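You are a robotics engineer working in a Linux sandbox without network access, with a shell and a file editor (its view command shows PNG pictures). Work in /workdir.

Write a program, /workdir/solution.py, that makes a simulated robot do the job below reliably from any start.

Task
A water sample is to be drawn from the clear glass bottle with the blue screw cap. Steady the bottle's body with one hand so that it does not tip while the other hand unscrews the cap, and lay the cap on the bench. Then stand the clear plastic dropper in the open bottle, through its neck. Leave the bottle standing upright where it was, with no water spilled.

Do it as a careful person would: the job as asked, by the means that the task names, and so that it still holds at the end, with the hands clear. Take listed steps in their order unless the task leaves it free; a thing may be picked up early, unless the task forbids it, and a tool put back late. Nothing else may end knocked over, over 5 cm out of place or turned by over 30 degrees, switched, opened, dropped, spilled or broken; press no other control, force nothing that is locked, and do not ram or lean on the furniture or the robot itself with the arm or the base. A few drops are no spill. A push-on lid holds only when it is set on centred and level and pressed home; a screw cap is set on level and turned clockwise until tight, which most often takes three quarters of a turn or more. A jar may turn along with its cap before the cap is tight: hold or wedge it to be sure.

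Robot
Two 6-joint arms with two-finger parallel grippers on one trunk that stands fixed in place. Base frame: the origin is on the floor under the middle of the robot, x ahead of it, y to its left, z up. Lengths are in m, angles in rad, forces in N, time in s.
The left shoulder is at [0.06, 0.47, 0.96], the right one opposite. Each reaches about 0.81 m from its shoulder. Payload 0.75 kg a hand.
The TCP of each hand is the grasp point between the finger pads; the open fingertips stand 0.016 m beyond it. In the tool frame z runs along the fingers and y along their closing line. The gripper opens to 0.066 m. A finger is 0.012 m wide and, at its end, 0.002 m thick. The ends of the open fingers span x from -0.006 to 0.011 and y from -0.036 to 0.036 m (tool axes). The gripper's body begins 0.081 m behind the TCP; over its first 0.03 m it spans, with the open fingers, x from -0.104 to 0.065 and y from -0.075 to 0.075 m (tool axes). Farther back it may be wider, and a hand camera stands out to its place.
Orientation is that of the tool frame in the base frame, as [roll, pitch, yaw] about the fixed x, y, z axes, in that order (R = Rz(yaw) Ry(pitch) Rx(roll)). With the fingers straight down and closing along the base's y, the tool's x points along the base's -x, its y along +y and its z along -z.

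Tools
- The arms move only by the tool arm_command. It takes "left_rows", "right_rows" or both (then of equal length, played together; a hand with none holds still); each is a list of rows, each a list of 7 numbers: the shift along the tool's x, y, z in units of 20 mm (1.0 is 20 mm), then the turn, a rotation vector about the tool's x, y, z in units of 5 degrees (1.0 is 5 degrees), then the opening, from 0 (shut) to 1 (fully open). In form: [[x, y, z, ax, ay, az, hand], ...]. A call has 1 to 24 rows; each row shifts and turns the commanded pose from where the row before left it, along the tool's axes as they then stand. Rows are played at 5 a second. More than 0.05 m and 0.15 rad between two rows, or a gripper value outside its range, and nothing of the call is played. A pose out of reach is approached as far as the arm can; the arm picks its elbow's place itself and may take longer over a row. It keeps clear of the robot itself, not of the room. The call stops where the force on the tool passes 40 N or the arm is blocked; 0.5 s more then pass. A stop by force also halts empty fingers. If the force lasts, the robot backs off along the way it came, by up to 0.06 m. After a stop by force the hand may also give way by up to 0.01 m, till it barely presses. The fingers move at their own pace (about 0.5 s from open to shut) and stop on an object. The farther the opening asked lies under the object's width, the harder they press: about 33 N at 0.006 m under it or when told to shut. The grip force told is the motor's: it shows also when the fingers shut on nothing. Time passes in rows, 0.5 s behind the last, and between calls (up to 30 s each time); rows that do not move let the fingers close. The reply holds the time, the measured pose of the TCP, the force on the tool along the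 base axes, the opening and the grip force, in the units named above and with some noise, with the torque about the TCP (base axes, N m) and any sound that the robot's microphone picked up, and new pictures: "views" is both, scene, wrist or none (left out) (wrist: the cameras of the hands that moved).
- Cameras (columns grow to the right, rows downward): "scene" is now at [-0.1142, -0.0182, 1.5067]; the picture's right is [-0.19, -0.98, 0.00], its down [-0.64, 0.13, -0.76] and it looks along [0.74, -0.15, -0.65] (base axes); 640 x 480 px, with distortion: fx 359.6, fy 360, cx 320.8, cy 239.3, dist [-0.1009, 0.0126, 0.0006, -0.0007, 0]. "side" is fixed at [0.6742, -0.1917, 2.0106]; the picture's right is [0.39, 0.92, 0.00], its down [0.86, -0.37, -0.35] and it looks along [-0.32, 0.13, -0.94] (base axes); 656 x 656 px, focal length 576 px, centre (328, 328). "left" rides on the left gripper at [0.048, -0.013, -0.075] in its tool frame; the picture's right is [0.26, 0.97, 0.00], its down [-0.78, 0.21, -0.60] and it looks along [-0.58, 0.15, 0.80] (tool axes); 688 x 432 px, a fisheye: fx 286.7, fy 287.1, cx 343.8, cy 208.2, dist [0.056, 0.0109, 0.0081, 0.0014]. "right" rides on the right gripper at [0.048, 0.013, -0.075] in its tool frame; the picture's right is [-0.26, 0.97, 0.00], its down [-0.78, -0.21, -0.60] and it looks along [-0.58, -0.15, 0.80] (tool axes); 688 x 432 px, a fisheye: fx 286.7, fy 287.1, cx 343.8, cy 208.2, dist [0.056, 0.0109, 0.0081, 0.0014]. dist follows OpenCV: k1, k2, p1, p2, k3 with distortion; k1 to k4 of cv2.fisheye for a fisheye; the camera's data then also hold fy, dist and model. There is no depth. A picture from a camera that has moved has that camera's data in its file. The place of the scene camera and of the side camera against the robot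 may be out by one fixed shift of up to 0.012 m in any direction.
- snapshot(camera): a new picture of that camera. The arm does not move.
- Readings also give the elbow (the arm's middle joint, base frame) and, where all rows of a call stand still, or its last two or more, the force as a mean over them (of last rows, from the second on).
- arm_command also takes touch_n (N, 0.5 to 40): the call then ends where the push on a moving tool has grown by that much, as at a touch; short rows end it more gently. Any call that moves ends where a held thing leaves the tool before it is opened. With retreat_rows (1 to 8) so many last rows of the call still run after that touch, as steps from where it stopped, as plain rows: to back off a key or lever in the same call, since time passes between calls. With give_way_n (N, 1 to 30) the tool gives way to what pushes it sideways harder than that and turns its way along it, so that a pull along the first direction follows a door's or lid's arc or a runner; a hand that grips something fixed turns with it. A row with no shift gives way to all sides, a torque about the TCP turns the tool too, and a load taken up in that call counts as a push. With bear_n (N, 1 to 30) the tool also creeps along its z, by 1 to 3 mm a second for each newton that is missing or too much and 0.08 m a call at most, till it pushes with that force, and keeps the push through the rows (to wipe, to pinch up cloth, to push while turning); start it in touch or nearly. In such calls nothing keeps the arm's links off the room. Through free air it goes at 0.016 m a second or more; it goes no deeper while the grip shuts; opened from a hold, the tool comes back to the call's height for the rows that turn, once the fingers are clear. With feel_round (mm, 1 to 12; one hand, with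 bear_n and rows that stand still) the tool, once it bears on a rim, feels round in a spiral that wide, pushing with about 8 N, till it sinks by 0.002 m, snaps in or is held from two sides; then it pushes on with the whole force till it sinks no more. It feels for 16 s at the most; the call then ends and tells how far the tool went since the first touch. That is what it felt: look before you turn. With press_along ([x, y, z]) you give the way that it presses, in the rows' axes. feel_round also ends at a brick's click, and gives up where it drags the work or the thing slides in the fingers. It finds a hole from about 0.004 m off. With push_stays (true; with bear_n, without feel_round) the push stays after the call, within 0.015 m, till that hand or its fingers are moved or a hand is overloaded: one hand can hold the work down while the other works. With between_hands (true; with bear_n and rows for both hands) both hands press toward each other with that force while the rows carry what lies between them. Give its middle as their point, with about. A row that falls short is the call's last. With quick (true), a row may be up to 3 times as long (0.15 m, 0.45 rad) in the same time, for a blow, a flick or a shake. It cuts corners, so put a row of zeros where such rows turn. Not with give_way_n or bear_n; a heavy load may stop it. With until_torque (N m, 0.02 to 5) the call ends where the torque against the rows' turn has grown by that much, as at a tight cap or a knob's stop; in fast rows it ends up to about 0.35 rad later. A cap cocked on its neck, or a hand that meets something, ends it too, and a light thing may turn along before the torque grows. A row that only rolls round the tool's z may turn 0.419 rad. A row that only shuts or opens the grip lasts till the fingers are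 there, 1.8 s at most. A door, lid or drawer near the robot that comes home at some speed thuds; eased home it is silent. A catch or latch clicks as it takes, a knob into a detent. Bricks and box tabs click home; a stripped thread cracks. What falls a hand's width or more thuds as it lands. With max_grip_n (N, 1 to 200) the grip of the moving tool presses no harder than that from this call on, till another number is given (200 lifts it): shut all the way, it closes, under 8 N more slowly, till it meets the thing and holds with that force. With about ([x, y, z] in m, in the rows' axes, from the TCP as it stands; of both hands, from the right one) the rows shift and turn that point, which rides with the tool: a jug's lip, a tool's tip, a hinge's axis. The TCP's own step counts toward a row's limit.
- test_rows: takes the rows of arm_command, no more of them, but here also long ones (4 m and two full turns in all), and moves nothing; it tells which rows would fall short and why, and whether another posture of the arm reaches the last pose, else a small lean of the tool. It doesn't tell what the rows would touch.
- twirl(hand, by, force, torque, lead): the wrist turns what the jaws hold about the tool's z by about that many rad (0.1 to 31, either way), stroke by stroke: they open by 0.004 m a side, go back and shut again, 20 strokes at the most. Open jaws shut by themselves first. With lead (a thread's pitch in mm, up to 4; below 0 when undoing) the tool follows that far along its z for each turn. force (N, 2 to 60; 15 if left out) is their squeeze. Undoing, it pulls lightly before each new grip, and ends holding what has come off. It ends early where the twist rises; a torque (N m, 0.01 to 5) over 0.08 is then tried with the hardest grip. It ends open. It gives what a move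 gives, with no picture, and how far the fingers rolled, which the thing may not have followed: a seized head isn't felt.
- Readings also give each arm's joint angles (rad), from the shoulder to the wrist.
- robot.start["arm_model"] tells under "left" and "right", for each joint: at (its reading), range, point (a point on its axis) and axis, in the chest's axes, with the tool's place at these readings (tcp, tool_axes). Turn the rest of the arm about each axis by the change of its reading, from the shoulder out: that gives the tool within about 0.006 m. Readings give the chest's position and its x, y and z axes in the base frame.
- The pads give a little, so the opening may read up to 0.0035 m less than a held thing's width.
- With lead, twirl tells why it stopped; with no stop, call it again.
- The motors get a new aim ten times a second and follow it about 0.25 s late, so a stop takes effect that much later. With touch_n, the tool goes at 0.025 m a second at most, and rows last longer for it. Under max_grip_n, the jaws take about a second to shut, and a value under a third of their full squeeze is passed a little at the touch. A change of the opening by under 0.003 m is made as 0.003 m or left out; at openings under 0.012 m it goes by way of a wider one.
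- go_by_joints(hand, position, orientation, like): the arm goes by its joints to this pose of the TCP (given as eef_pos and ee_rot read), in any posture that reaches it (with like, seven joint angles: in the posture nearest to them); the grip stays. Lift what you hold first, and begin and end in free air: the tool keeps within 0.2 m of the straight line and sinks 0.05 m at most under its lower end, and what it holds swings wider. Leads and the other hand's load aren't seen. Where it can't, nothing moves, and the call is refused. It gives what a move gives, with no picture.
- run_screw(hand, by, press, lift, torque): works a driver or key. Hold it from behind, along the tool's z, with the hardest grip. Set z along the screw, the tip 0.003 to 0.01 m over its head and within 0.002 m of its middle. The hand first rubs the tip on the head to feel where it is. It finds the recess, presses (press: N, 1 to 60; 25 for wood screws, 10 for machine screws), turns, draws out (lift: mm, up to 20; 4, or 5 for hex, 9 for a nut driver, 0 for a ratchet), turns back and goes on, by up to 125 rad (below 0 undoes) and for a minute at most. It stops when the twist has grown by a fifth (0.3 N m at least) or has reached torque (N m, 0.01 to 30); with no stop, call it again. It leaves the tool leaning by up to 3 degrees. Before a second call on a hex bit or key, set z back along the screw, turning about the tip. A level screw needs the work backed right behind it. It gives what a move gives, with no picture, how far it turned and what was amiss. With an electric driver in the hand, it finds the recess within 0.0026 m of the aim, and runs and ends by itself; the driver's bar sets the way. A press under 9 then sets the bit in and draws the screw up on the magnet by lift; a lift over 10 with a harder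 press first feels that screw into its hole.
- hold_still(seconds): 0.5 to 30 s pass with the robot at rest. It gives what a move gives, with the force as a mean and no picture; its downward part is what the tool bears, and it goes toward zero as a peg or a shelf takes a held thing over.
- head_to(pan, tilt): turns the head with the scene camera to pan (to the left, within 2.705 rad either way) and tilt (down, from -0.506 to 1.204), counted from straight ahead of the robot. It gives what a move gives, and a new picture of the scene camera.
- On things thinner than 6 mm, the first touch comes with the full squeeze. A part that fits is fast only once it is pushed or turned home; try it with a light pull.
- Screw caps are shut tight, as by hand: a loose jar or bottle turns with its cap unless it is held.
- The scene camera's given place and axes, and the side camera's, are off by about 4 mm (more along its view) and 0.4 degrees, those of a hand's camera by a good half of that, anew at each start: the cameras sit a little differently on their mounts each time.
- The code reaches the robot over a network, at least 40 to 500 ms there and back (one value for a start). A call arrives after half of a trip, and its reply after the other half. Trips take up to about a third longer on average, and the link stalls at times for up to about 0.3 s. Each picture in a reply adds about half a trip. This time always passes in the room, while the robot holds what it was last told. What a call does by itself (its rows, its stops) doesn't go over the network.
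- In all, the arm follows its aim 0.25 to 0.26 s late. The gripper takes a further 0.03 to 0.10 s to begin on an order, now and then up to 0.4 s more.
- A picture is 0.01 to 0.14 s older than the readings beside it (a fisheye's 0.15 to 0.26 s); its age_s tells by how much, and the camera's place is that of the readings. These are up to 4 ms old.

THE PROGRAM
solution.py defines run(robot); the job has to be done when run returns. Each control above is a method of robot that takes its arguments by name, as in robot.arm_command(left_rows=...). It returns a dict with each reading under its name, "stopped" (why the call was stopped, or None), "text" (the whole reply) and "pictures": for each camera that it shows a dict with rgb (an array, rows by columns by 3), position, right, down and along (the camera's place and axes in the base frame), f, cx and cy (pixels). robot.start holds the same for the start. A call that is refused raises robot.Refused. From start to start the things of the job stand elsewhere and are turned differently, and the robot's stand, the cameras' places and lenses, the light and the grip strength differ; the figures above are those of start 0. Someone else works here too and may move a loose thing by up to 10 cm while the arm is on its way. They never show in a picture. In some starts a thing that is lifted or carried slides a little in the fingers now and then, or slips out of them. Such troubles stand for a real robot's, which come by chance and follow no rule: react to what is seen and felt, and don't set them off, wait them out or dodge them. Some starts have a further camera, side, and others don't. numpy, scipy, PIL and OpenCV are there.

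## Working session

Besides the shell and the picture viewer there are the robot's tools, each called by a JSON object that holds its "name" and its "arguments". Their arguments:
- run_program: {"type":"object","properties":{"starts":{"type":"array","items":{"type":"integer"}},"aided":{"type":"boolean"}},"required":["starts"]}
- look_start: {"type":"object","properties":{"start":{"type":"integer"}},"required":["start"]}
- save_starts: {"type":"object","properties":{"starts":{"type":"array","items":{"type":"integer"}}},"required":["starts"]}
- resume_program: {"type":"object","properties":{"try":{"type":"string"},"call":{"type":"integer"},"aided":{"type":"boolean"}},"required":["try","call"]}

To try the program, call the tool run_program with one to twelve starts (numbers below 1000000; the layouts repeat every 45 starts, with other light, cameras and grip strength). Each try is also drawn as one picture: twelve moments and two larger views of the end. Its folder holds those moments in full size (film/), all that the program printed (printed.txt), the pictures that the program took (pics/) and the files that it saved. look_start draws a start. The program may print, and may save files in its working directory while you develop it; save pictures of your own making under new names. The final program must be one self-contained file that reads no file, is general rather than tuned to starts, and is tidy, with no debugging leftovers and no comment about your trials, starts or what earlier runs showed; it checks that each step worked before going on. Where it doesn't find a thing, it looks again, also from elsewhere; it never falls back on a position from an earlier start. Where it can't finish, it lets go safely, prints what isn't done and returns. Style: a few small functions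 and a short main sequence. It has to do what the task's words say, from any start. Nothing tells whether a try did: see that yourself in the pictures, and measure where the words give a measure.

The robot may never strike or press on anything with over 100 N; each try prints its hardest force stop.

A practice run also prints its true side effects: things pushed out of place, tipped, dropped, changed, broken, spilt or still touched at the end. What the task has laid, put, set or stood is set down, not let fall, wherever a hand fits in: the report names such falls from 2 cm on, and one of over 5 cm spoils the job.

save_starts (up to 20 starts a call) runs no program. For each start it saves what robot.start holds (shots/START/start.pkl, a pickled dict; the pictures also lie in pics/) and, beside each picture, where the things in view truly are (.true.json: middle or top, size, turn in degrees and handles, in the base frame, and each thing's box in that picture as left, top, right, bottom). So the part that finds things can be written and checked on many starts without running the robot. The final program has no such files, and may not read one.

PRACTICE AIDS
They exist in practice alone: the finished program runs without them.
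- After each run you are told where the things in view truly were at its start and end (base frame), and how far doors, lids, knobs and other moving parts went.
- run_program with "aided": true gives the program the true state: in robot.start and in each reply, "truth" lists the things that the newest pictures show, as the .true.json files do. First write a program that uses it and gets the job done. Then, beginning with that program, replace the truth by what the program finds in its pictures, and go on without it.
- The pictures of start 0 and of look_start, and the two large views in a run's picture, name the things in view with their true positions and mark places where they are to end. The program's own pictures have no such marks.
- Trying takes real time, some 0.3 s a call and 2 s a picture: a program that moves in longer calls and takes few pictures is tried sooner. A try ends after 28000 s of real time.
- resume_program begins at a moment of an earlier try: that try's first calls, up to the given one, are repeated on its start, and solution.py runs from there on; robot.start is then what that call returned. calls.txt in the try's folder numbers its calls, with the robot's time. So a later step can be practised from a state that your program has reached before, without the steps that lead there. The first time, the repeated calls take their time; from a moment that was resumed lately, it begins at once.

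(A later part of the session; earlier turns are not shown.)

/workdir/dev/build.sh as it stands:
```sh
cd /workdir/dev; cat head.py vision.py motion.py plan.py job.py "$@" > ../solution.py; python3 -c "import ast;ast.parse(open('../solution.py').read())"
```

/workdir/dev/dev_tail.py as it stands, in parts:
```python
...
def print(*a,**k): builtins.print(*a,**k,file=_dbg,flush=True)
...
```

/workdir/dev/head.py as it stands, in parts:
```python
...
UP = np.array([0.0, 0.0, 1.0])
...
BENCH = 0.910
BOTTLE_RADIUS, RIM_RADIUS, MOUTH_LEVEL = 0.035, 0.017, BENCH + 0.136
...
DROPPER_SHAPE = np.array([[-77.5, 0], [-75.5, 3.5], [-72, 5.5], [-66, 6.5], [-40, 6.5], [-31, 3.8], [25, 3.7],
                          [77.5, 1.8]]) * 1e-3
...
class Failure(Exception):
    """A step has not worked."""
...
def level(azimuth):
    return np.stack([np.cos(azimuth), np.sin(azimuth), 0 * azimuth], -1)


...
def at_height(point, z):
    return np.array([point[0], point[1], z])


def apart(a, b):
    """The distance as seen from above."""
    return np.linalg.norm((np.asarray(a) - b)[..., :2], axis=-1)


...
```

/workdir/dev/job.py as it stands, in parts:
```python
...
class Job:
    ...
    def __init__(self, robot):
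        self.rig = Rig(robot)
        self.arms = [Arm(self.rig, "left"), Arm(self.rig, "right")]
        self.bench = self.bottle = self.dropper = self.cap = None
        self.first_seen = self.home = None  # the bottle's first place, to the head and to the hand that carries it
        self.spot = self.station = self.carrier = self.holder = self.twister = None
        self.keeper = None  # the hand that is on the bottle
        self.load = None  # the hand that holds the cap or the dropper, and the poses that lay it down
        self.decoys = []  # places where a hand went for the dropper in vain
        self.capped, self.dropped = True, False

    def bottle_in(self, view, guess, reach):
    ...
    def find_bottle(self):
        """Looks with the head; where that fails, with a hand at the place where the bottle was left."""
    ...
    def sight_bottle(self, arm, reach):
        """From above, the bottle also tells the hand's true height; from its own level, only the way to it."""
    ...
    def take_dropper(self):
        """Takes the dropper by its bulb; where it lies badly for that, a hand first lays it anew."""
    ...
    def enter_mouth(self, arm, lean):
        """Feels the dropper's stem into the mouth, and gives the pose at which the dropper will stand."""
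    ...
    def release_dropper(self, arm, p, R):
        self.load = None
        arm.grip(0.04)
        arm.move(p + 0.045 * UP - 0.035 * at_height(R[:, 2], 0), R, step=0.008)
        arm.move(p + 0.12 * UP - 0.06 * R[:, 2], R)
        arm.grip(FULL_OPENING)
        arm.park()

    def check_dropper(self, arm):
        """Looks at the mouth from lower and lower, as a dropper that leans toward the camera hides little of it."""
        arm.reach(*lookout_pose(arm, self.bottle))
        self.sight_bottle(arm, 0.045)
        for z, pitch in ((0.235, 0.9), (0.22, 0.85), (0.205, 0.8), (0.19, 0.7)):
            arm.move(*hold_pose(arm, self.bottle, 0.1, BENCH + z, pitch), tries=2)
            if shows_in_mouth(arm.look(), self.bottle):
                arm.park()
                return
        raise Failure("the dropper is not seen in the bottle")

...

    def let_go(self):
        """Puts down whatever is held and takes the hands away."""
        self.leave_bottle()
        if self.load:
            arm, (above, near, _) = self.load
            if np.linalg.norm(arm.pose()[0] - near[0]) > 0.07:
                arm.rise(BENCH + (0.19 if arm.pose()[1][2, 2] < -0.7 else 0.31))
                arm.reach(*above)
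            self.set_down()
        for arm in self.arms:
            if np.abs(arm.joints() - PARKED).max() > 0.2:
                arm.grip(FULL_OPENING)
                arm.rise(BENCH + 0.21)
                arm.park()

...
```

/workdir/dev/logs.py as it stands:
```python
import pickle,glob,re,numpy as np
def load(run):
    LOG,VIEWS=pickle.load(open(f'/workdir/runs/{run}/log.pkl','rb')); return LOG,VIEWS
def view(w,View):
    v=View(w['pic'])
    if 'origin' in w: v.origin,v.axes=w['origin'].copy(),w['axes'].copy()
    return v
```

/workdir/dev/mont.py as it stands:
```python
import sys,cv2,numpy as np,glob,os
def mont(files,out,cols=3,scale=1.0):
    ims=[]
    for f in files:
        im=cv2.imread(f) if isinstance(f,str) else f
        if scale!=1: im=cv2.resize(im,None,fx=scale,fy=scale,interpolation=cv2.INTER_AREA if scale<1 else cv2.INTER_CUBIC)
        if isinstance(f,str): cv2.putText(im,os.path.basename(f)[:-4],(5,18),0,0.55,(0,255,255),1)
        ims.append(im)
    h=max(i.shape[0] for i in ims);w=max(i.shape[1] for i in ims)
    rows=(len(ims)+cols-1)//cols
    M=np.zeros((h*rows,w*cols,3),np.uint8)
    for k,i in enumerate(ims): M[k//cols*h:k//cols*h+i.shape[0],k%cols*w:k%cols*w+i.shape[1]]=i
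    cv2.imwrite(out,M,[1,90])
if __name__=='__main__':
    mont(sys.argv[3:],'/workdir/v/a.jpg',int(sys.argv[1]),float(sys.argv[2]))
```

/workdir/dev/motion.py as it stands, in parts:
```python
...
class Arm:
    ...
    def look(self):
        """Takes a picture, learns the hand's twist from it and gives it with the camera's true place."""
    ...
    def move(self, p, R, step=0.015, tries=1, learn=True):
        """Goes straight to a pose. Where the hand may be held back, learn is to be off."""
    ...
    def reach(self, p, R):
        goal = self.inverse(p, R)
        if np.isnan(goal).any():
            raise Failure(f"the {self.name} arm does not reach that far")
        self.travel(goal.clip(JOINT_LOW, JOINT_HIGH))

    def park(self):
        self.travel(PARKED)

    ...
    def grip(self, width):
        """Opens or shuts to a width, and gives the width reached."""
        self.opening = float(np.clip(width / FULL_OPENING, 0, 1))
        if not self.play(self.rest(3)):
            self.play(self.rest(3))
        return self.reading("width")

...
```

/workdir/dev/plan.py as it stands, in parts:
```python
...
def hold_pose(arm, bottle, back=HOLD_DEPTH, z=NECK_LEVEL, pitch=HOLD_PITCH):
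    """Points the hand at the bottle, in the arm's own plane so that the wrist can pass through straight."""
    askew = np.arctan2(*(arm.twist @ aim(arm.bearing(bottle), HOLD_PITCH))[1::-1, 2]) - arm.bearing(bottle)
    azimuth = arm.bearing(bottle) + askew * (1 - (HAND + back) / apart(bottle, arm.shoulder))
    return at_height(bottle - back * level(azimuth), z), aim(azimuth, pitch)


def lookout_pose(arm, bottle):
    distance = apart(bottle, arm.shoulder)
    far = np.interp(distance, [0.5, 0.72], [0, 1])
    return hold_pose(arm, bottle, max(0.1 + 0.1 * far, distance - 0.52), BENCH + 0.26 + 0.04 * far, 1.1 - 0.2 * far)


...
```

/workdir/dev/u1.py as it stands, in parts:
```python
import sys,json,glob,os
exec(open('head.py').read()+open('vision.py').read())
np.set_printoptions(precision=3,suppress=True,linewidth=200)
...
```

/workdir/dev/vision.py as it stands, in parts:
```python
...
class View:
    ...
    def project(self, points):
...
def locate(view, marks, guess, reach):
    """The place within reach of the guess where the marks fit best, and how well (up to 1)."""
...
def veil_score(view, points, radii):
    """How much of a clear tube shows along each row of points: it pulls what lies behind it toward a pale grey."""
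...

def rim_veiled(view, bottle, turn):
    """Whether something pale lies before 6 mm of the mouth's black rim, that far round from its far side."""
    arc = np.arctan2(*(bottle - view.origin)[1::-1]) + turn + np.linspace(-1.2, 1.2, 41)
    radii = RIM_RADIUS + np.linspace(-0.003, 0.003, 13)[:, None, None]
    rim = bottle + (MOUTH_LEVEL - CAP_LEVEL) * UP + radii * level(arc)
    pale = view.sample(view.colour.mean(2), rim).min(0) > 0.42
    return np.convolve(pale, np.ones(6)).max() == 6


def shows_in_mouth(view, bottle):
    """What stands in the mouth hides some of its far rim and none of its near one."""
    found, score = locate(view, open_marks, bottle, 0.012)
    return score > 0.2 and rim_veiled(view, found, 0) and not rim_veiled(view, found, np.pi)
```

```bash
cd /workdir/dev; cat > u6.py <<'EOF'
from u1 import *
from logs import *
from mont import mont
ims=[]
for run in sys.argv[1:]:
    LOG,V=load(run)
    for w in V:
        if 'tag' in w:
            v=view(w,View); f,sc=locate(v,open_marks,w['bottle'],0.012)
            u=v.project(at_height(w['bottle'],MOUTH_LEVEL)).astype(int); im=w['pic']['rgb'][:,:,::-1]
            im=cv2.copyMakeBorder(im,60,60,60,60,0)[u[1]+10:u[1]+110,u[0]+15:u[0]+105]; im=cv2.resize(im,None,fx=2,fy=2,interpolation=cv2.INTER_CUBIC)
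            el=np.degrees(np.arctan2(v.origin[2]-MOUTH_LEVEL,apart(v.origin,w['bottle'])+0.017))
            cv2.putText(im,'%s %.0f %.2f %d%d'%(w['tag'][0],el,sc,rim_veiled(v,f,0),rim_veiled(v,f,np.pi)),(2,14),0,0.5,(0,0,255),1)
            ims.append(im)
mont(ims,'/workdir/v/a.jpg',8)
EOF
python u6.py 025_start111 025_start115 025_start118 025_start119 025_start126
```

```text
(no output)
```

View /workdir/v/a.jpg

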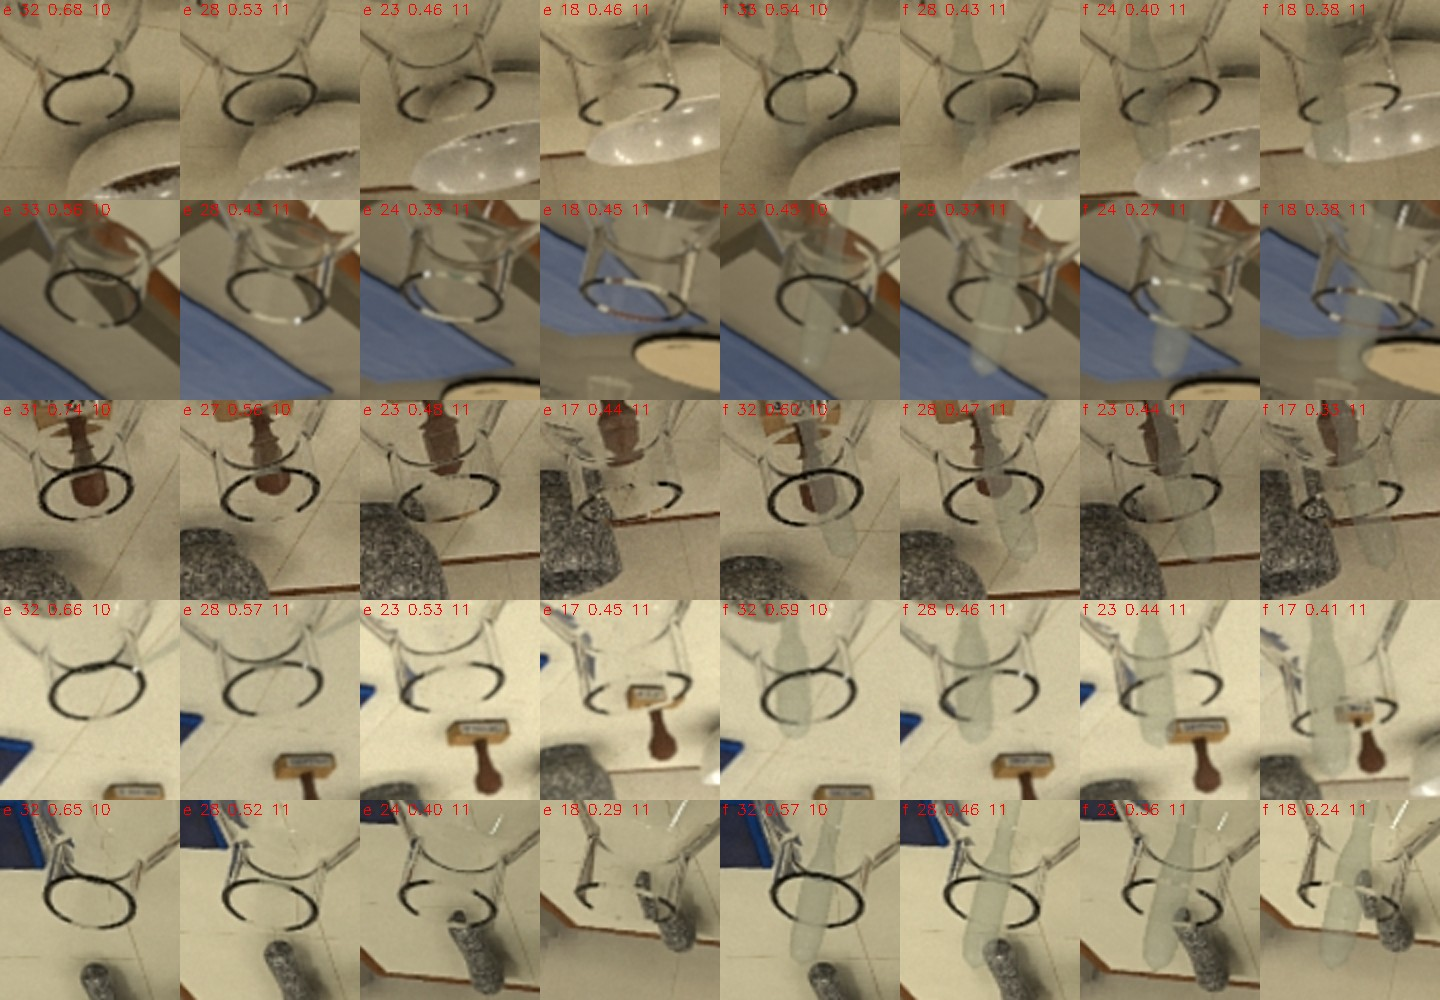

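```bash
cd /workdir/dev; cat > u7.py <<'EOF'
from u1 import *
from logs import *
def standing_score(view,bottle,lo=-0.072,hi=-0.02):
    across=level(np.arctan2(*(bottle-view.origin)[1::-1])+np.pi/2)
    aside,tilt=np.array(list(product(np.arange(-0.014,0.0141,0.0005),np.arange(-0.3,0.31,0.02)))).T
    stem=np.arange(lo,hi,0.001)
    axes=np.outer(np.sin(tilt),across)-np.outer(np.cos(tilt),UP)
    pts=at_height(bottle,MOUTH_LEVEL)+np.outer(aside,across)[:,None]+(stem[:,None]+0.055)*axes[:,None]
    sc=veil_score(view,pts,np.interp(stem,*DROPPER_SHAPE.T))
    px=np.linalg.norm(np.diff(view.project(pts[len(pts)//2]),axis=0),axis=1).sum()
    return sc.max()/px/2
for run in sorted(os.path.basename(p) for p in glob.glob('../runs/025_*')):
    LOG,V=load(run); out={}
    for w in V:
        if 'tag' in w:
            v=view(w,View); 
            out.setdefault(w['tag'],[]).append([standing_score(v,w['bottle'],hi=hi) for hi in (-0.04,-0.02,0.02)])
    e,f=np.array(out['empty']),np.array(out['full'])
    print(run[4:].ljust(10),' | '.join('%s %s'%(np.round(e[:,k]*100).astype(int),np.round(f[:,k]*100).astype(int)) for k in range(3)))
EOF
python u7.py
```

```text
start111   [3 5 4 2] [33 41 42 41] | [11  6 10  4] [26 35 37 38] | [ 4  5  6 -2] [27 38 39 42]
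start115   [  5   4 -10  -7] [36 53 38 22] | [  1   7  -7 -12] [29 39 41 20] | [  0  -1 -12 -11] [29 37 35 19]
start118   [16 12  3 -2] [40 39 53 54] | [27 15  9  3] [38 36 39 43] | [17  9 10  7] [22 30 28 29]
start119   [-26 -30 -12   3] [42 38 50 36] | [  2 -10   0   7] [28 30 43 31] | [-2 -1  6  4] [32 37 46 31]
start124   [ 5  7 12  0] [20 56 45 55] | [12 18 18  5] [15 25 33 42] | [ 3 13  8 -9] [21 29 29 35]
start126   [-7  9 12 -6] [49 60 56 59] | [-4  0  7 -2] [52 63 59 65] | [ 2  1  4 -1] [51 56 57 61]
start128   [ 7 10 15 13] [45 46 52 47] | [10  3 13  7] [37 41 43 51] | [10 14  7  8] [29 33 32 39]
start4753  [11  9  0 -6] [32 37 49 61] | [22 15  5  4] [31 28 36 45] | [17 14  4  3] [24 31 37 38]
```

```bash
cd /workdir/dev; python - <<'EOF'
s=open('vision.py').read()
s=s.replace('''def rim_veiled(view''','''def bulb_score(view, bottle):
    """How much of the dropper's bulb shows at the bottle's mouth (up to 1), whichever way it leans."""
    across = level(np.arctan2(*(bottle - view.origin)[1::-1]) + np.pi / 2)
    heights = np.linspace(-0.014, 0.017, 32)
    asides = np.array([aside + tilt * heights for aside in np.linspace(-0.014, 0.014, 57)
                       for tilt in np.linspace(-0.3, 0.3, 31)])
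    points = at_height(bottle, MOUTH_LEVEL) + asides[..., None] * across + heights[:, None] * UP
    length = np.linalg.norm(np.diff(view.project(points[0]), axis=0), axis=1).sum()
    return veil_score(view, points, np.interp(-0.055 - heights, *DROPPER_SHAPE.T)).max() / (2 * length)


def rim_veiled(view''')
s=s.replace('''    """What stands in the mouth hides some of its far rim and none of its near one."""''','''    """Seen from above, what hangs in the mouth hides some of its far rim and none of its near one."""''')
open('vision.py','w').write(s)
s=open('job.py').read()
old=s[s.index("    def check_dropper"):s.index("    def let_go")]
new='''    def dropper_stands(self):
        """Looks for the bulb in the bottle's neck, from the side."""
        arm, scores = self.carrier, []
        arm.reach(*lookout_pose(arm, self.bottle))
        self.sight_bottle(arm, 0.045)
        for z, pitch in ((0.22, 0.85), (0.205, 0.8), (0.19, 0.7)):
            arm.move(*hold_pose(arm, self.bottle, 0.1, BENCH + z, pitch), tries=2)
            scores.append(bulb_score(arm.look(), self.bottle))
        arm.move(*lookout_pose(arm, self.bottle))
        arm.park()
        return np.mean(scores) > 0.21

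    def stand_dropper(self):
        if self.capped:
            raise Failure("the bottle is not open")
        self.find_bottle()
        if self.released and self.dropper_stands():
            return
        arm, lean = self.take_dropper()
        p, R = self.enter_mouth(arm, lean)
        arm.move(p, R, step=0.006, tries=2)
        self.release_dropper(arm, p, R)
        if not self.dropper_stands():
            raise Failure("the dropper is not seen in the bottle")

'''
s=s.replace(old,new)
s=s.replace('''        self.load = None
        arm.grip(0.04)
''','''        self.load, self.released = None, True
        arm.grip(0.04)
''')
s=s.replace("        self.capped, self.dropped = True, False\n","        self.capped, self.dropped, self.released = True, False, False\n")
open('job.py','w').write(s)
EOF
cat > u8.py <<'EOF'
from u1 import *
from logs import *
for run in sorted(os.path.basename(p) for p in glob.glob('../runs/025_*')):
    LOG,V=load(run); out={}
    for w in V:
        if 'tag' in w and w['z']<0.23: out.setdefault(w['tag'],[]).append(bulb_score(view(w,View),w['bottle']))
    print(run,np.array(out['empty']),np.array(out['full']))
EOF
python u8.py; cd ../runs; for d in 025_start126 025_start128 025_start4753; do echo == $d; grep -B12 -A3 "Trouble" $d/dbg.txt | grep -v "dq\|locate" | cut -c1-170; done
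```

```text
025_start111 [0.047 0.045 0.02 ] [0.374 0.398 0.387]
025_start115 [ 0.013 -0.106 -0.074] [0.492 0.362 0.206]
025_start118 [ 0.129  0.026 -0.029] [0.368 0.506 0.511]
025_start119 [-0.283 -0.105  0.028] [0.338 0.471 0.35 ]
025_start124 [ 0.068  0.118 -0.001] [0.527 0.431 0.535]
025_start126 [ 0.082  0.116 -0.064] [0.562 0.521 0.559]
025_start128 [0.093 0.142 0.111] [0.429 0.487 0.444]
025_start4753 [ 0.082  0.    -0.07 ] [0.343 0.46  0.581]
== 025_start126
   dropper score 0.76
[172]   dropper (array([0.406, 0.056, 0.916]), 45) dropper [0.412, 0.057, 0.917] yaw 44.0 tilt 0;
[174] l travel [0.323 0.073 1.093]  w 0.0659 F [-10  20 -12] b [ 12 -22  10  -9 -10   0] t 313.9
[175]      ~~ dropper [0.412, 0.057, 0.917] -> [0.351, 0.067, 0.917] 43.0 45
[175] l mv [0.35  0.013 0.983] err [ 0.4 -0.5 -1.2] [0.1 0.3 0.3] w 0.0659 F [-10  22  -5] b [ 11 -29  19  -5 -17   2] t 316.8
   dropper score 0.10
[176]   dropper None dropper [0.351, 0.067, 0.917] yaw 43.0 tilt 45;
[178] l mv [0.339 0.038 1.028] err [ 0.1  0.7 -1.3] [-0.   0.   0.3] w 0.0659 F [ 2 -2 -6] b [ 10 -30   6  -7 -12   4] t 320.6
   dropper score 0.05
[179]   dropper None dropper [0.351, 0.067, 0.917] yaw 43.0 tilt 45;
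Trouble: the dropper is not where it was seen.
[180]   l grip 0.066 -> 0.0659
[181] l mv [0.339 0.042 1.095] err [ -0.4   3.6 -24.9] [ 5.1  1.9 -0.2] w 0.0659 F [-6 12 -4] b [ 10 -55  40 -15 -25  -9] t 325.6
[183] l travel [0.29  0.476 1.164]  w 0.0659 F [12 -1 12] b [ 15  -7  18 -10 -16   8] t 332.6
== 025_start128
   dropper score 0.75
[159]   dropper (array([0.486, 0.01 , 0.916]), 222) dropper [0.482, 0.01, 0.917] yaw -139.0 tilt 0;
PLAN lay (array([0.456, 0.04 , 0.916]), np.float64(4.674630939427411))
[160] r travel [ 0.451 -0.031  1.093]  w 0.066 F [-12 -14  -7] b [  3 -27   3  -3  -1  -2] t 276.4
[161]      ~~ dropper [0.482, 0.01, 0.917] -> [0.512, -0.059, 0.916] -153.0 54
[161] r mv [ 0.467 -0.006  0.97 ] err [-0.8  0.1  0.6] [-0.2  0.1  0.1] w 0.066 F [4 3 6] b [  1 -27   7  -5  -9   2] t 279.3
   dropper score 0.10
[162]   dropper None dropper [0.512, -0.059, 0.916] yaw -153.0 tilt 54;
[163] r mv [ 0.462 -0.016  1.019] err [ 1.2  0.7 -0.6] [ 0.2 -0.2  0.2] w 0.066 F [ 1  2 -8] b [  3 -29   7  -8  -1   9] t 281.6
   dropper score 0.10
[164]   dropper None dropper [0.512, -0.059, 0.916] yaw -153.0 tilt 54;
Trouble: the dropper is not where it was seen.
[165]   r grip 0.066 -> 0.066
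[166] r mv [ 0.463 -0.018  1.12 ] err [ 1.  -2.4 -0.4] [-0.   0.2 -0.7] w 0.066 F [-16 -19 -13] b [  3 -26   1  -2  -3  -4] t 286.3
[167] r travel [ 0.304 -0.486  1.161]  w 0.066 F [11  0  8] b [  5   8 -19 -11   9  -1] t 290.7
== 025_start4753
[167] r travel [ 0.312 -0.05   1.098]  w 0.066 F [ 0 -2  4] b [ -5 -21  25   1 -16  -1] t 344.6
[168]      ~~ dropper [0.395, -0.042, 0.917] -> [0.398, 0.013, 0.916] -48.0 72
[169] r mv [0.335 0.005 0.983] err [-0.2 -1.3 -1.4] [-0.4  0.2 -0.1] w 0.066 F [ 5  9 -4] b [ -1 -24  17   1 -20   1] t 349.3
   dropper score 0.39
[170]   dropper (array([ 0.414, -0.01 ,  0.916]), 309) dropper [0.398, 0.013, 0.916] yaw -48.0 tilt 72;
[171]   r grip 0.036 -> 0.0359
[174] r mv [0.373 0.033 0.931] err [-2.1 -2.8 -6.5] [-1.4  0.9  0.1] w 0.0364 F [-5 -8  5] b [  0 -60  40   7 -25  15] t 358.1
   TOUCH True 5.9
[182]   r grip 0.000 -> 0.0078
[183]      ~~ dropper [0.396, 0.012, 0.915] -> [0.394, 0.006, 0.935] -46.0 98
[183] r mv [0.371 0.028 0.95 ] err [ -4.6  -7.9 -16.2] [-1.   0.8  0.6] w 0.0078 F [ 4  6 -4] b [  0 -51   9   6  -5  15] t 371.5
Trouble: the dropper is not in the hand.
[184]      ~~ dropper [0.394, 0.006, 0.935] -> [0.38, 0.009, 0.964] -47.0 96
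[185] r mv [0.358 0.032 0.982] err [-3.8 -5.8 -2.4] [ 1.5 -0.7  0.2] w 0.0078 F [ 6 13  7] b [  0 -51  11   3   3  11] t 375.5
[186]      ~~ dropper [0.382, 0.012, 0.966] -> [0.397, 0.012, 0.92] -47.0 98
```

```bash
cd /workdir/dev; sh build.sh; awk 'length>120' ../solution.py; wc -l ../solution.py; tail -3 ../solution.py
```

```text
1265 ../solution.py
    undone = [name for name, step in steps if not job.attempt(step)]
    if undone:
        print("Not done:", "; ".join(undone))
```

{"name": "run_program", "arguments": {"starts": [1000,1001,1002,1003,1004,1005,1006,1007,1008,1009,1010,1011]}}

```text
start 1000: the program ran to its end; ended at 409 s after 244 calls; force stops 0; side effects: none; picture: runs/026_start1000/film.png
truly, at the start (base frame, m): lab bottle middle [0.451, -0.039, 0.978], turned 29.0 degrees; dropper middle [0.447, -0.224, 0.917], turned -136.0 degrees; bench scale tare button middle [0.584, 0.495, 0.929], slid to -0.0 (shut 0.0, open 0.002); nail brush middle [0.63, 0.28, 0.927], turned 0.0 degrees; sampling spoon middle [0.636, 0.374, 0.914], turned 5.0 degrees; bench scale middle [0.67, 0.55, 0.919], turned -90.0 degrees
truly, at the end (base frame, m): lab bottle middle [0.451, -0.044, 0.978], turned 31.0 degrees; dropper middle [0.448, -0.048, 0.992], turned -6.0 degrees; cap middle [0.56, -0.254, 0.923], turned 146.0 degrees; nail brush middle [0.63, 0.28, 0.927], turned 0.0 degrees; sampling spoon middle [0.636, 0.374, 0.914], turned 5.0 degrees; bench scale middle [0.67, 0.55, 0.919], turned -90.0 degrees
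truly, parts that move: bench scale tare button slides from 0 (shut) to 2 (open) mm: -0 at the start, -0 to -0 on the way, -0 at the end; top sink unit drawer slides from 0 (shut) to 475 (open) mm: 0 at the start, 0 to 0 on the way, 0 at the end
Trouble: the dropper is not where it was seen.
Trouble: the left arm does not reach that far.

start 1001: the program ran to its end; ended at 442 s after 248 calls; force stops 0; side effects: none; picture: runs/026_start1001/film.png
truly, at the start (base frame, m): lab bottle middle [0.587, -0.114, 0.978], turned 128.0 degrees; dropper middle [0.358, 0.05, 0.917], turned 34.0 degrees; bench scale tare button middle [0.584, 0.345, 0.929], slid to -0.0 (shut 0.0, open 0.002); soil core middle [0.612, 0.592, 0.939], turned -91.0 degrees; soil core middle [0.612, 0.67, 0.939], turned -98.0 degrees; bench scale middle [0.67, 0.4, 0.919], turned -90.0 degrees
truly, at the end (base frame, m): lab bottle middle [0.591, -0.11, 0.978], turned 124.0 degrees; dropper middle [0.587, -0.113, 0.992], turned 70.0 degrees; cap middle [0.516, -0.271, 0.923], turned -81.0 degrees; bench scale tare button middle [0.584, 0.345, 0.929], slid to -0.0 (shut 0.0, open 0.002); soil core middle [0.612, 0.592, 0.939], turned -91.0 degrees; soil core middle [0.612, 0.67, 0.939], turned -98.0 degrees
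truly, parts that move: bench scale tare button slides from 0 (shut) to 2 (open) mm: -0 at the start, -0 to -0 on the way, -0 at the end
Trouble: what the right hand held has slipped out.

start 1002: the program ran to its end; ended at 537 s after 277 calls; force stops 0; side effects: none; picture: runs/026_start1002/film.png
truly, at the start (base frame, m): lab bottle middle [0.484, -0.215, 0.978], turned -138.0 degrees; dropper middle [0.317, -0.165, 0.917], turned 62.0 degrees; cap middle [0.484, -0.215, 1.039], turned -138.0 degrees; bench scale tare button middle [0.534, 0.445, 0.929], slid to -0.0 (shut 0.0, open 0.002); bench scale middle [0.62, 0.5, 0.919], turned -90.0 degrees; soil core middle [0.562, 0.692, 0.939], turned -91.0 degrees; sampling spoon middle [0.586, 0.324, 0.914], turned 5.0 degrees; nail brush middle [0.58, 0.23, 0.927], turned 0.0 degrees
truly, at the end (base frame, m): lab bottle middle [0.494, -0.208, 0.978], turned -137.0 degrees; dropper middle [0.492, -0.205, 0.993], turned -94.0 degrees; bench scale tare button middle [0.534, 0.445, 0.929], slid to -0.0 (shut 0.0, open 0.002); cap middle [0.425, 0.211, 0.923], turned -80.0 degrees; bench scale middle [0.62, 0.5, 0.919], turned -90.0 degrees; soil core middle [0.562, 0.692, 0.939], turned -91.0 degrees; sampling spoon middle [0.586, 0.324, 0.914], turned 5.0 degrees; nail brush middle [0.58, 0.23, 0.927], turned 0.0 degrees
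truly, parts that move: bench scale tare button slides from 0 (shut) to 2 (open) mm: -0 at the start, -0 to -0 on the way, -0 at the end
Trouble: what the right hand held has slipped out.
Trouble: the bottle slid in the fingers.

start 1003: the program ran to its end; ended at 336 s after 195 calls; force stops 0; side effects: none; picture: runs/026_start1003/film.png
truly, at the start (base frame, m): lab bottle middle [0.51, 0.031, 0.978], turned 122.0 degrees; dropper middle [0.346, 0.079, 0.917], turned -132.0 degrees; bench scale tare button middle [0.534, 0.595, 0.929], slid to -0.0 (shut 0.0, open 0.002); nail brush middle [0.58, 0.38, 0.927], turned 0.0 degrees; sampling spoon middle [0.586, 0.474, 0.914], turned 5.0 degrees; sponge middle [0.57, 0.28, 0.926]; bench scale middle [0.62, 0.65, 0.919], turned -90.0 degrees
truly, at the end (base frame, m): lab bottle middle [0.513, 0.029, 0.978], turned 122.0 degrees; dropper middle [0.508, 0.034, 0.992], turned -108.0 degrees; bench scale tare button middle [0.534, 0.595, 0.929], slid to -0.0 (shut 0.0, open 0.002); nail brush middle [0.58, 0.38, 0.927], turned 0.0 degrees; sampling spoon middle [0.586, 0.474, 0.914], turned 5.0 degrees; sponge middle [0.57, 0.28, 0.926]; bench scale middle [0.62, 0.65, 0.919], turned -90.0 degrees; cap middle [0.472, -0.136, 0.923], turned -124.0 degrees
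truly, parts that move: bench scale tare button slides from 0 (shut) to 2 (open) mm: -0 at the start, -0 to -0 on the way, -0 at the end

start 1004: the program ran to its end; ended at 385 s after 218 calls; force stops 0; side effects: none; picture: runs/026_start1004/film.png
truly, at the start (base frame, m): lab bottle middle [0.43, -0.117, 0.978], turned -125.0 degrees; dropper middle [0.281, 0.016, 0.917], turned -71.0 degrees; bench scale tare button middle [0.534, 0.545, 0.929], slid to -0.0 (shut 0.0, open 0.002); nail brush middle [0.58, 0.33, 0.927], turned 0.0 degrees; cap middle [0.43, -0.117, 1.039], turned -125.0 degrees; sampling spoon middle [0.586, 0.424, 0.914], turned 5.0 degrees; bench scale middle [0.62, 0.6, 0.919], turned -90.0 degrees; sponge middle [0.57, 0.23, 0.926]
truly, at the end (base frame, m): lab bottle middle [0.433, -0.118, 0.978], turned -127.0 degrees; dropper middle [0.43, -0.122, 0.992], turned 95.0 degrees; bench scale tare button middle [0.534, 0.545, 0.929], slid to -0.0 (shut 0.0, open 0.002); nail brush middle [0.58, 0.33, 0.927], turned 0.0 degrees; sampling spoon middle [0.586, 0.424, 0.914], turned 5.0 degrees; cap middle [0.505, -0.188, 0.923], turned 8.0 degrees; bench scale middle [0.62, 0.6, 0.919], turned -90.0 degrees; sponge middle [0.57, 0.23, 0.926]
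truly, parts that move: bench scale tare button slides from 0 (shut) to 2 (open) mm: -0 at the start, -0 to -0 on the way, -0 at the end
Trouble: the dropper is not in the hand.

start 1005: the program ran to its end; ended at 300 s after 190 calls; force stops 0; side effects: none; picture: runs/026_start1005/film.png
truly, at the start (base frame, m): lab bottle middle [0.432, -0.058, 0.978], turned -152.0 degrees; dropper middle [0.33, 0.051, 0.917], turned -11.0 degrees; bench scale tare button middle [0.534, 0.495, 0.929], slid to -0.0 (shut 0.0, open 0.002); sampling spoon middle [0.586, 0.374, 0.914], turned 5.0 degrees; bench scale middle [0.62, 0.55, 0.919], turned -90.0 degrees; nail brush middle [0.58, 0.28, 0.927], turned 0.0 degrees; soil core middle [0.562, 0.742, 0.939], turned -91.0 degrees; cap middle [0.432, -0.058, 1.039], turned -152.0 degrees
truly, at the end (base frame, m): lab bottle middle [0.432, -0.06, 0.978], turned -152.0 degrees; dropper middle [0.431, -0.057, 0.992], turned -150.0 degrees; cap middle [0.466, -0.198, 0.923], turned -39.0 degrees; sampling spoon middle [0.586, 0.374, 0.914], turned 5.0 degrees; bench scale middle [0.62, 0.55, 0.919], turned -90.0 degrees; nail brush middle [0.58, 0.28, 0.927], turned 0.0 degrees; soil core middle [0.562, 0.742, 0.939], turned -91.0 degrees
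truly, parts that move: bench scale tare button slides from 0 (shut) to 2 (open) mm: -0 at the start, -0 to -0 on the way, -0 at the end

start 1006: the program ran to its end; ended at 628 s after 327 calls; force stops 0; side effects: none; picture: runs/026_start1006/film.png
truly, at the start (base frame, m): lab bottle middle [0.563, -0.066, 0.978], turned -125.0 degrees; dropper middle [0.431, 0.083, 0.917], turned 93.0 degrees; bench scale tare button middle [0.584, 0.545, 0.929], slid to -0.0 (shut 0.0, open 0.002); nail brush middle [0.63, 0.33, 0.927], turned 0.0 degrees; sampling spoon middle [0.636, 0.424, 0.914], turned 5.0 degrees
truly, at the end (base frame, m): lab bottle middle [0.568, -0.059, 0.978], turned -125.0 degrees; dropper middle [0.568, -0.059, 0.992], turned -179.0 degrees; bench scale tare button middle [0.584, 0.545, 0.929], slid to -0.0 (shut 0.0, open 0.002); cap middle [0.522, -0.203, 0.923], turned 16.0 degrees; nail brush middle [0.63, 0.33, 0.927], turned 0.0 degrees; sampling spoon middle [0.636, 0.424, 0.914], turned 5.0 degrees
truly, parts that move: bench scale tare button slides from 0 (shut) to 2 (open) mm: -0 at the start, -0 to -0 on the way, -0 at the end
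Trouble: the dropper is not seen in the bottle.
Trouble: the dropper is not where it was seen.
Trouble: the left arm does not reach that far.

start 1007: the program ran to its end; ended at 542 s after 291 calls; force stops 0; side effects: none; picture: runs/026_start1007/film.png
truly, at the start (base frame, m): lab bottle middle [0.543, -0.145, 0.978], turned -3.0 degrees; dropper middle [0.483, -0.027, 0.917], turned -45.0 degrees; bench scale tare button middle [0.584, 0.495, 0.929], slid to -0.0 (shut 0.0, open 0.002); cap middle [0.543, -0.145, 1.039], turned -3.0 degrees; nail brush middle [0.63, 0.28, 0.927], turned 0.0 degrees; sampling spoon middle [0.636, 0.374, 0.914], turned 5.0 degrees; bench scale middle [0.67, 0.55, 0.919], turned -90.0 degrees
truly, at the end (base frame, m): lab bottle middle [0.554, -0.138, 0.978], turned 6.0 degrees; dropper middle [0.555, -0.135, 0.993], turned -165.0 degrees; bench scale tare button middle [0.584, 0.495, 0.929], slid to -0.0 (shut 0.0, open 0.002)
truly, parts that move: bench scale tare button slides from 0 (shut) to 2 (open) mm: -0 at the start, -0 to -0 on the way, -0 at the end
Trouble: the bottle slid in the fingers.

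start 1008: the program ran to its end; ended at 688 s after 340 calls; force stops 0; side effects: none; picture: runs/026_start1008/film.png
truly, at the start (base frame, m): lab bottle middle [0.635, 0.044, 0.978], turned -59.0 degrees; dropper middle [0.315, 0.034, 0.917], turned 101.0 degrees; nail brush middle [0.63, 0.43, 0.927], turned 0.0 degrees; bench scale tare button middle [0.584, 0.645, 0.929], slid to -0.0 (shut 0.0, open 0.002); sponge middle [0.62, 0.33, 0.926]; sampling spoon middle [0.636, 0.524, 0.914], turned 5.0 degrees
truly, at the end (base frame, m): lab bottle middle [0.636, 0.042, 0.978], turned -62.0 degrees; dropper middle [0.635, 0.043, 0.991], turned -60.0 degrees; cap middle [0.478, 0.278, 0.923], turned -38.0 degrees; nail brush middle [0.63, 0.43, 0.927], turned 0.0 degrees; bench scale tare button middle [0.584, 0.645, 0.929], slid to -0.0 (shut 0.0, open 0.002); sponge middle [0.62, 0.33, 0.926]; sampling spoon middle [0.636, 0.524, 0.914], turned 5.0 degrees
truly, parts that move: bench scale tare button slides from 0 (shut) to 2 (open) mm: -0 at the start, -0 to -0 on the way, -0 at the end
Trouble: the bottle slid in the fingers.

start 1009: the program ran to its end; ended at 496 s after 285 calls; force stops 0; side effects: none; picture: runs/026_start1009/film.png
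truly, at the start (base frame, m): lab bottle middle [0.507, -0.082, 0.978], turned 177.0 degrees; dropper middle [0.368, 0.075, 0.917], turned -4.0 degrees; bench scale tare button middle [0.534, 0.495, 0.929], slid to -0.0 (shut 0.0, open 0.002); sampling spoon middle [0.586, 0.374, 0.914], turned 5.0 degrees; bench scale middle [0.62, 0.55, 0.919], turned -90.0 degrees; nail brush middle [0.58, 0.28, 0.927], turned 0.0 degrees
truly, at the end (base frame, m): lab bottle middle [0.511, -0.08, 0.978], turned 178.0 degrees; dropper middle [0.513, -0.079, 0.993], turned -162.0 degrees; bench scale tare button middle [0.534, 0.495, 0.929], slid to -0.0 (shut 0.0, open 0.002); sampling spoon middle [0.586, 0.374, 0.914], turned 5.0 degrees; bench scale middle [0.62, 0.55, 0.919], turned -90.0 degrees; nail brush middle [0.58, 0.28, 0.927], turned 0.0 degrees; cap middle [0.504, -0.207, 0.923], turned -46.0 degrees; soil core middle [0.562, 0.742, 0.939], turned -91.0 degrees
truly, parts that move: bench scale tare button slides from 0 (shut) to 2 (open) mm: -0 at the start, -0 to -0 on the way, -0 at the end
Trouble: the bottle slid in the fingers.

start 1010: the program ran to its end; ended at 498 s after 306 calls; force stops 0; side effects: none; picture: runs/026_start1010/film.png
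truly, at the start (base frame, m): lab bottle middle [0.57, 0.13, 0.978], turned 138.0 degrees; dropper middle [0.471, -0.015, 0.917], turned 36.0 degrees; bench scale tare button middle [0.534, 0.595, 0.929], slid to -0.0 (shut 0.0, open 0.002); nail brush middle [0.58, 0.38, 0.927], turned 0.0 degrees; sampling spoon middle [0.586, 0.474, 0.914], turned 5.0 degrees; sponge middle [0.57, 0.28, 0.926]; bench scale middle [0.62, 0.65, 0.919], turned -90.0 degrees; cap middle [0.57, 0.13, 1.039], turned 138.0 degrees
truly, at the end (base frame, m): lab bottle middle [0.569, 0.126, 0.978], turned 142.0 degrees; dropper middle [0.569, 0.123, 0.992], turned 126.0 degrees; bench scale tare button middle [0.534, 0.595, 0.929], slid to -0.0 (shut 0.0, open 0.002); nail brush middle [0.58, 0.38, 0.927], turned 0.0 degrees; sampling spoon middle [0.586, 0.474, 0.914], turned 5.0 degrees; sponge middle [0.57, 0.28, 0.926]; bench scale middle [0.62, 0.65, 0.919], turned -90.0 degrees
truly, parts that move: bench scale tare button slides from 0 (shut) to 2 (open) mm: -0 at the start, -0 to -0 on the way, -0 at the end
Trouble: the bottle slid in the fingers.
Trouble: the dropper is not in the hand.

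start 1011: the program ran to its end; ended at 394 s after 227 calls; force stops 0; side effects: none; picture: runs/026_start1011/film.png
truly, at the start (base frame, m): lab bottle middle [0.582, -0.127, 0.978], turned 38.0 degrees; dropper middle [0.421, -0.106, 0.917], turned -89.0 degrees; soil core middle [0.562, 0.542, 0.939], turned -91.0 degrees; bench scale tare button middle [0.534, 0.295, 0.929], slid to -0.0 (shut 0.0, open 0.002); soil core middle [0.562, 0.62, 0.939], turned -98.0 degrees; soil core middle [0.638, 0.542, 0.939], turned -70.0 degrees; soil core middle [0.562, 0.698, 0.939], turned -105.0 degrees; core tray middle [0.6, 0.62, 0.918], turned -90.0 degrees; bench scale middle [0.62, 0.35, 0.919], turned -90.0 degrees; soil core middle [0.638, 0.62, 0.939], turned -77.0 degrees
truly, at the end (base frame, m): lab bottle middle [0.588, -0.125, 0.978], turned 42.0 degrees; dropper middle [0.592, -0.124, 0.993], turned -133.0 degrees; cap middle [0.503, -0.333, 0.923], turned 170.0 degrees; soil core middle [0.562, 0.542, 0.939], turned -91.0 degrees; bench scale tare button middle [0.534, 0.295, 0.929], slid to -0.0 (shut 0.0, open 0.002); soil core middle [0.562, 0.62, 0.939], turned -98.0 degrees; soil core middle [0.562, 0.698, 0.939], turned -105.0 degrees; soil core middle [0.638, 0.542, 0.939], turned -70.0 degrees; core tray middle [0.6, 0.62, 0.918], turned -90.0 degrees; bench scale middle [0.62, 0.35, 0.919], turned -90.0 degrees; soil core middle [0.638, 0.62, 0.939], turned -77.0 degrees
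truly, parts that move: bench scale tare button slides from 0 (shut) to 2 (open) mm: -0 at the start, -0 to -0 on the way, -0 at the end
```

```bash
cd /workdir/runs; f1=$(ls 026_start1007/pics/*scene.png | tail -1); f2=$(ls 026_start1010/pics/*scene.png | tail -1); python ../dev/mont.py 2 1.0 $f1 $f2; ls 026_start1006/pics/*.png | sed 's/.*pics\///' | tr '\n' ' '; echo;  ls 026_start1000/pics/*.png | sed 's/.*pics\///' | tr '\n' ' '
```

```text
000_left.png 000_right.png 000_scene.png 000_side.png 001_scene.png 002_scene.png 005_right.png 009_right.png 012_right.png 055_left.png 059_left.png 062_left.png 075_right.png 080_right.png 131_scene.png 133_right.png 136_right.png 140_right.png 178_scene.png 179_scene.png 180_scene.png 182_left.png 187_left.png 220_scene.png 222_right.png 226_right.png 247_right.png 250_right.png 253_right.png 256_right.png 290_right.png 301_right.png 305_right.png 307_right.png 309_right.png 312_scene.png 314_right.png 317_right.png 319_right.png 321_right.png 324_scene.png 325_scene.png 326_scene.png 327_scene.png 329_right.png 331_right.png 335_scene.png 337_right.png 340_right.png 342_right.png 345_right.png 348_scene.png 349_scene.png 350_scene.png 351_scene.png 353_right.png 355_scene.png 357_right.png 360_right.png 362_right.png 364_right.png 367_scene.png 
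000_left.png 000_right.png 000_scene.png 000_side.png 001_scene.png 002_scene.png 005_left.png 008_left.png 012_left.png 053_right.png 058_right.png 141_scene.png 142_scene.png 143_scene.png 145_right.png 147_right.png 151_right.png 154_right.png 158_right.png 161_right.png 165_right.png 168_right.png 172_right.png 176_scene.png 177_scene.png 178_scene.png 179_scene.png 180_scene.png 182_right.png 184_scene.png 185_scene.png 187_right.png 193_right.png 215_right.png 217_right.png 220_right.png 223_right.png 258_right.png 269_left.png 272_left.png 275_left.png 277_left.png 281_scene.png 
```

View /workdir/v/a.jpg

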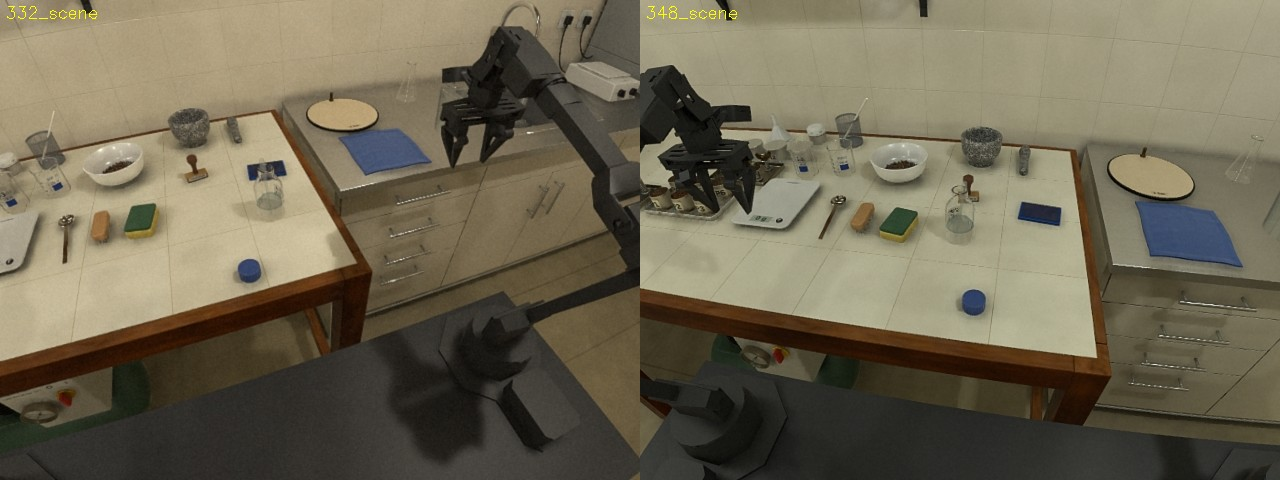

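```bash
cd /workdir/runs/026_start1006/pics; python ../../../dev/mont.py 3 0.7 301_right.png 305_right.png 307_right.png 309_right.png 319_right.png 362_right.png; cp /workdir/v/a.jpg /workdir/v/b.jpg; cd ../../026_start1000/pics;  python ../../../dev/mont.py 3 0.7 143_scene.png 145_right.png 147_right.png 151_right.png 154_right.png 158_right.png 161_right.png 172_right.png 177_scene.png 182_right.png 187_right.png 193_right.png
```

```text
(no output)
```

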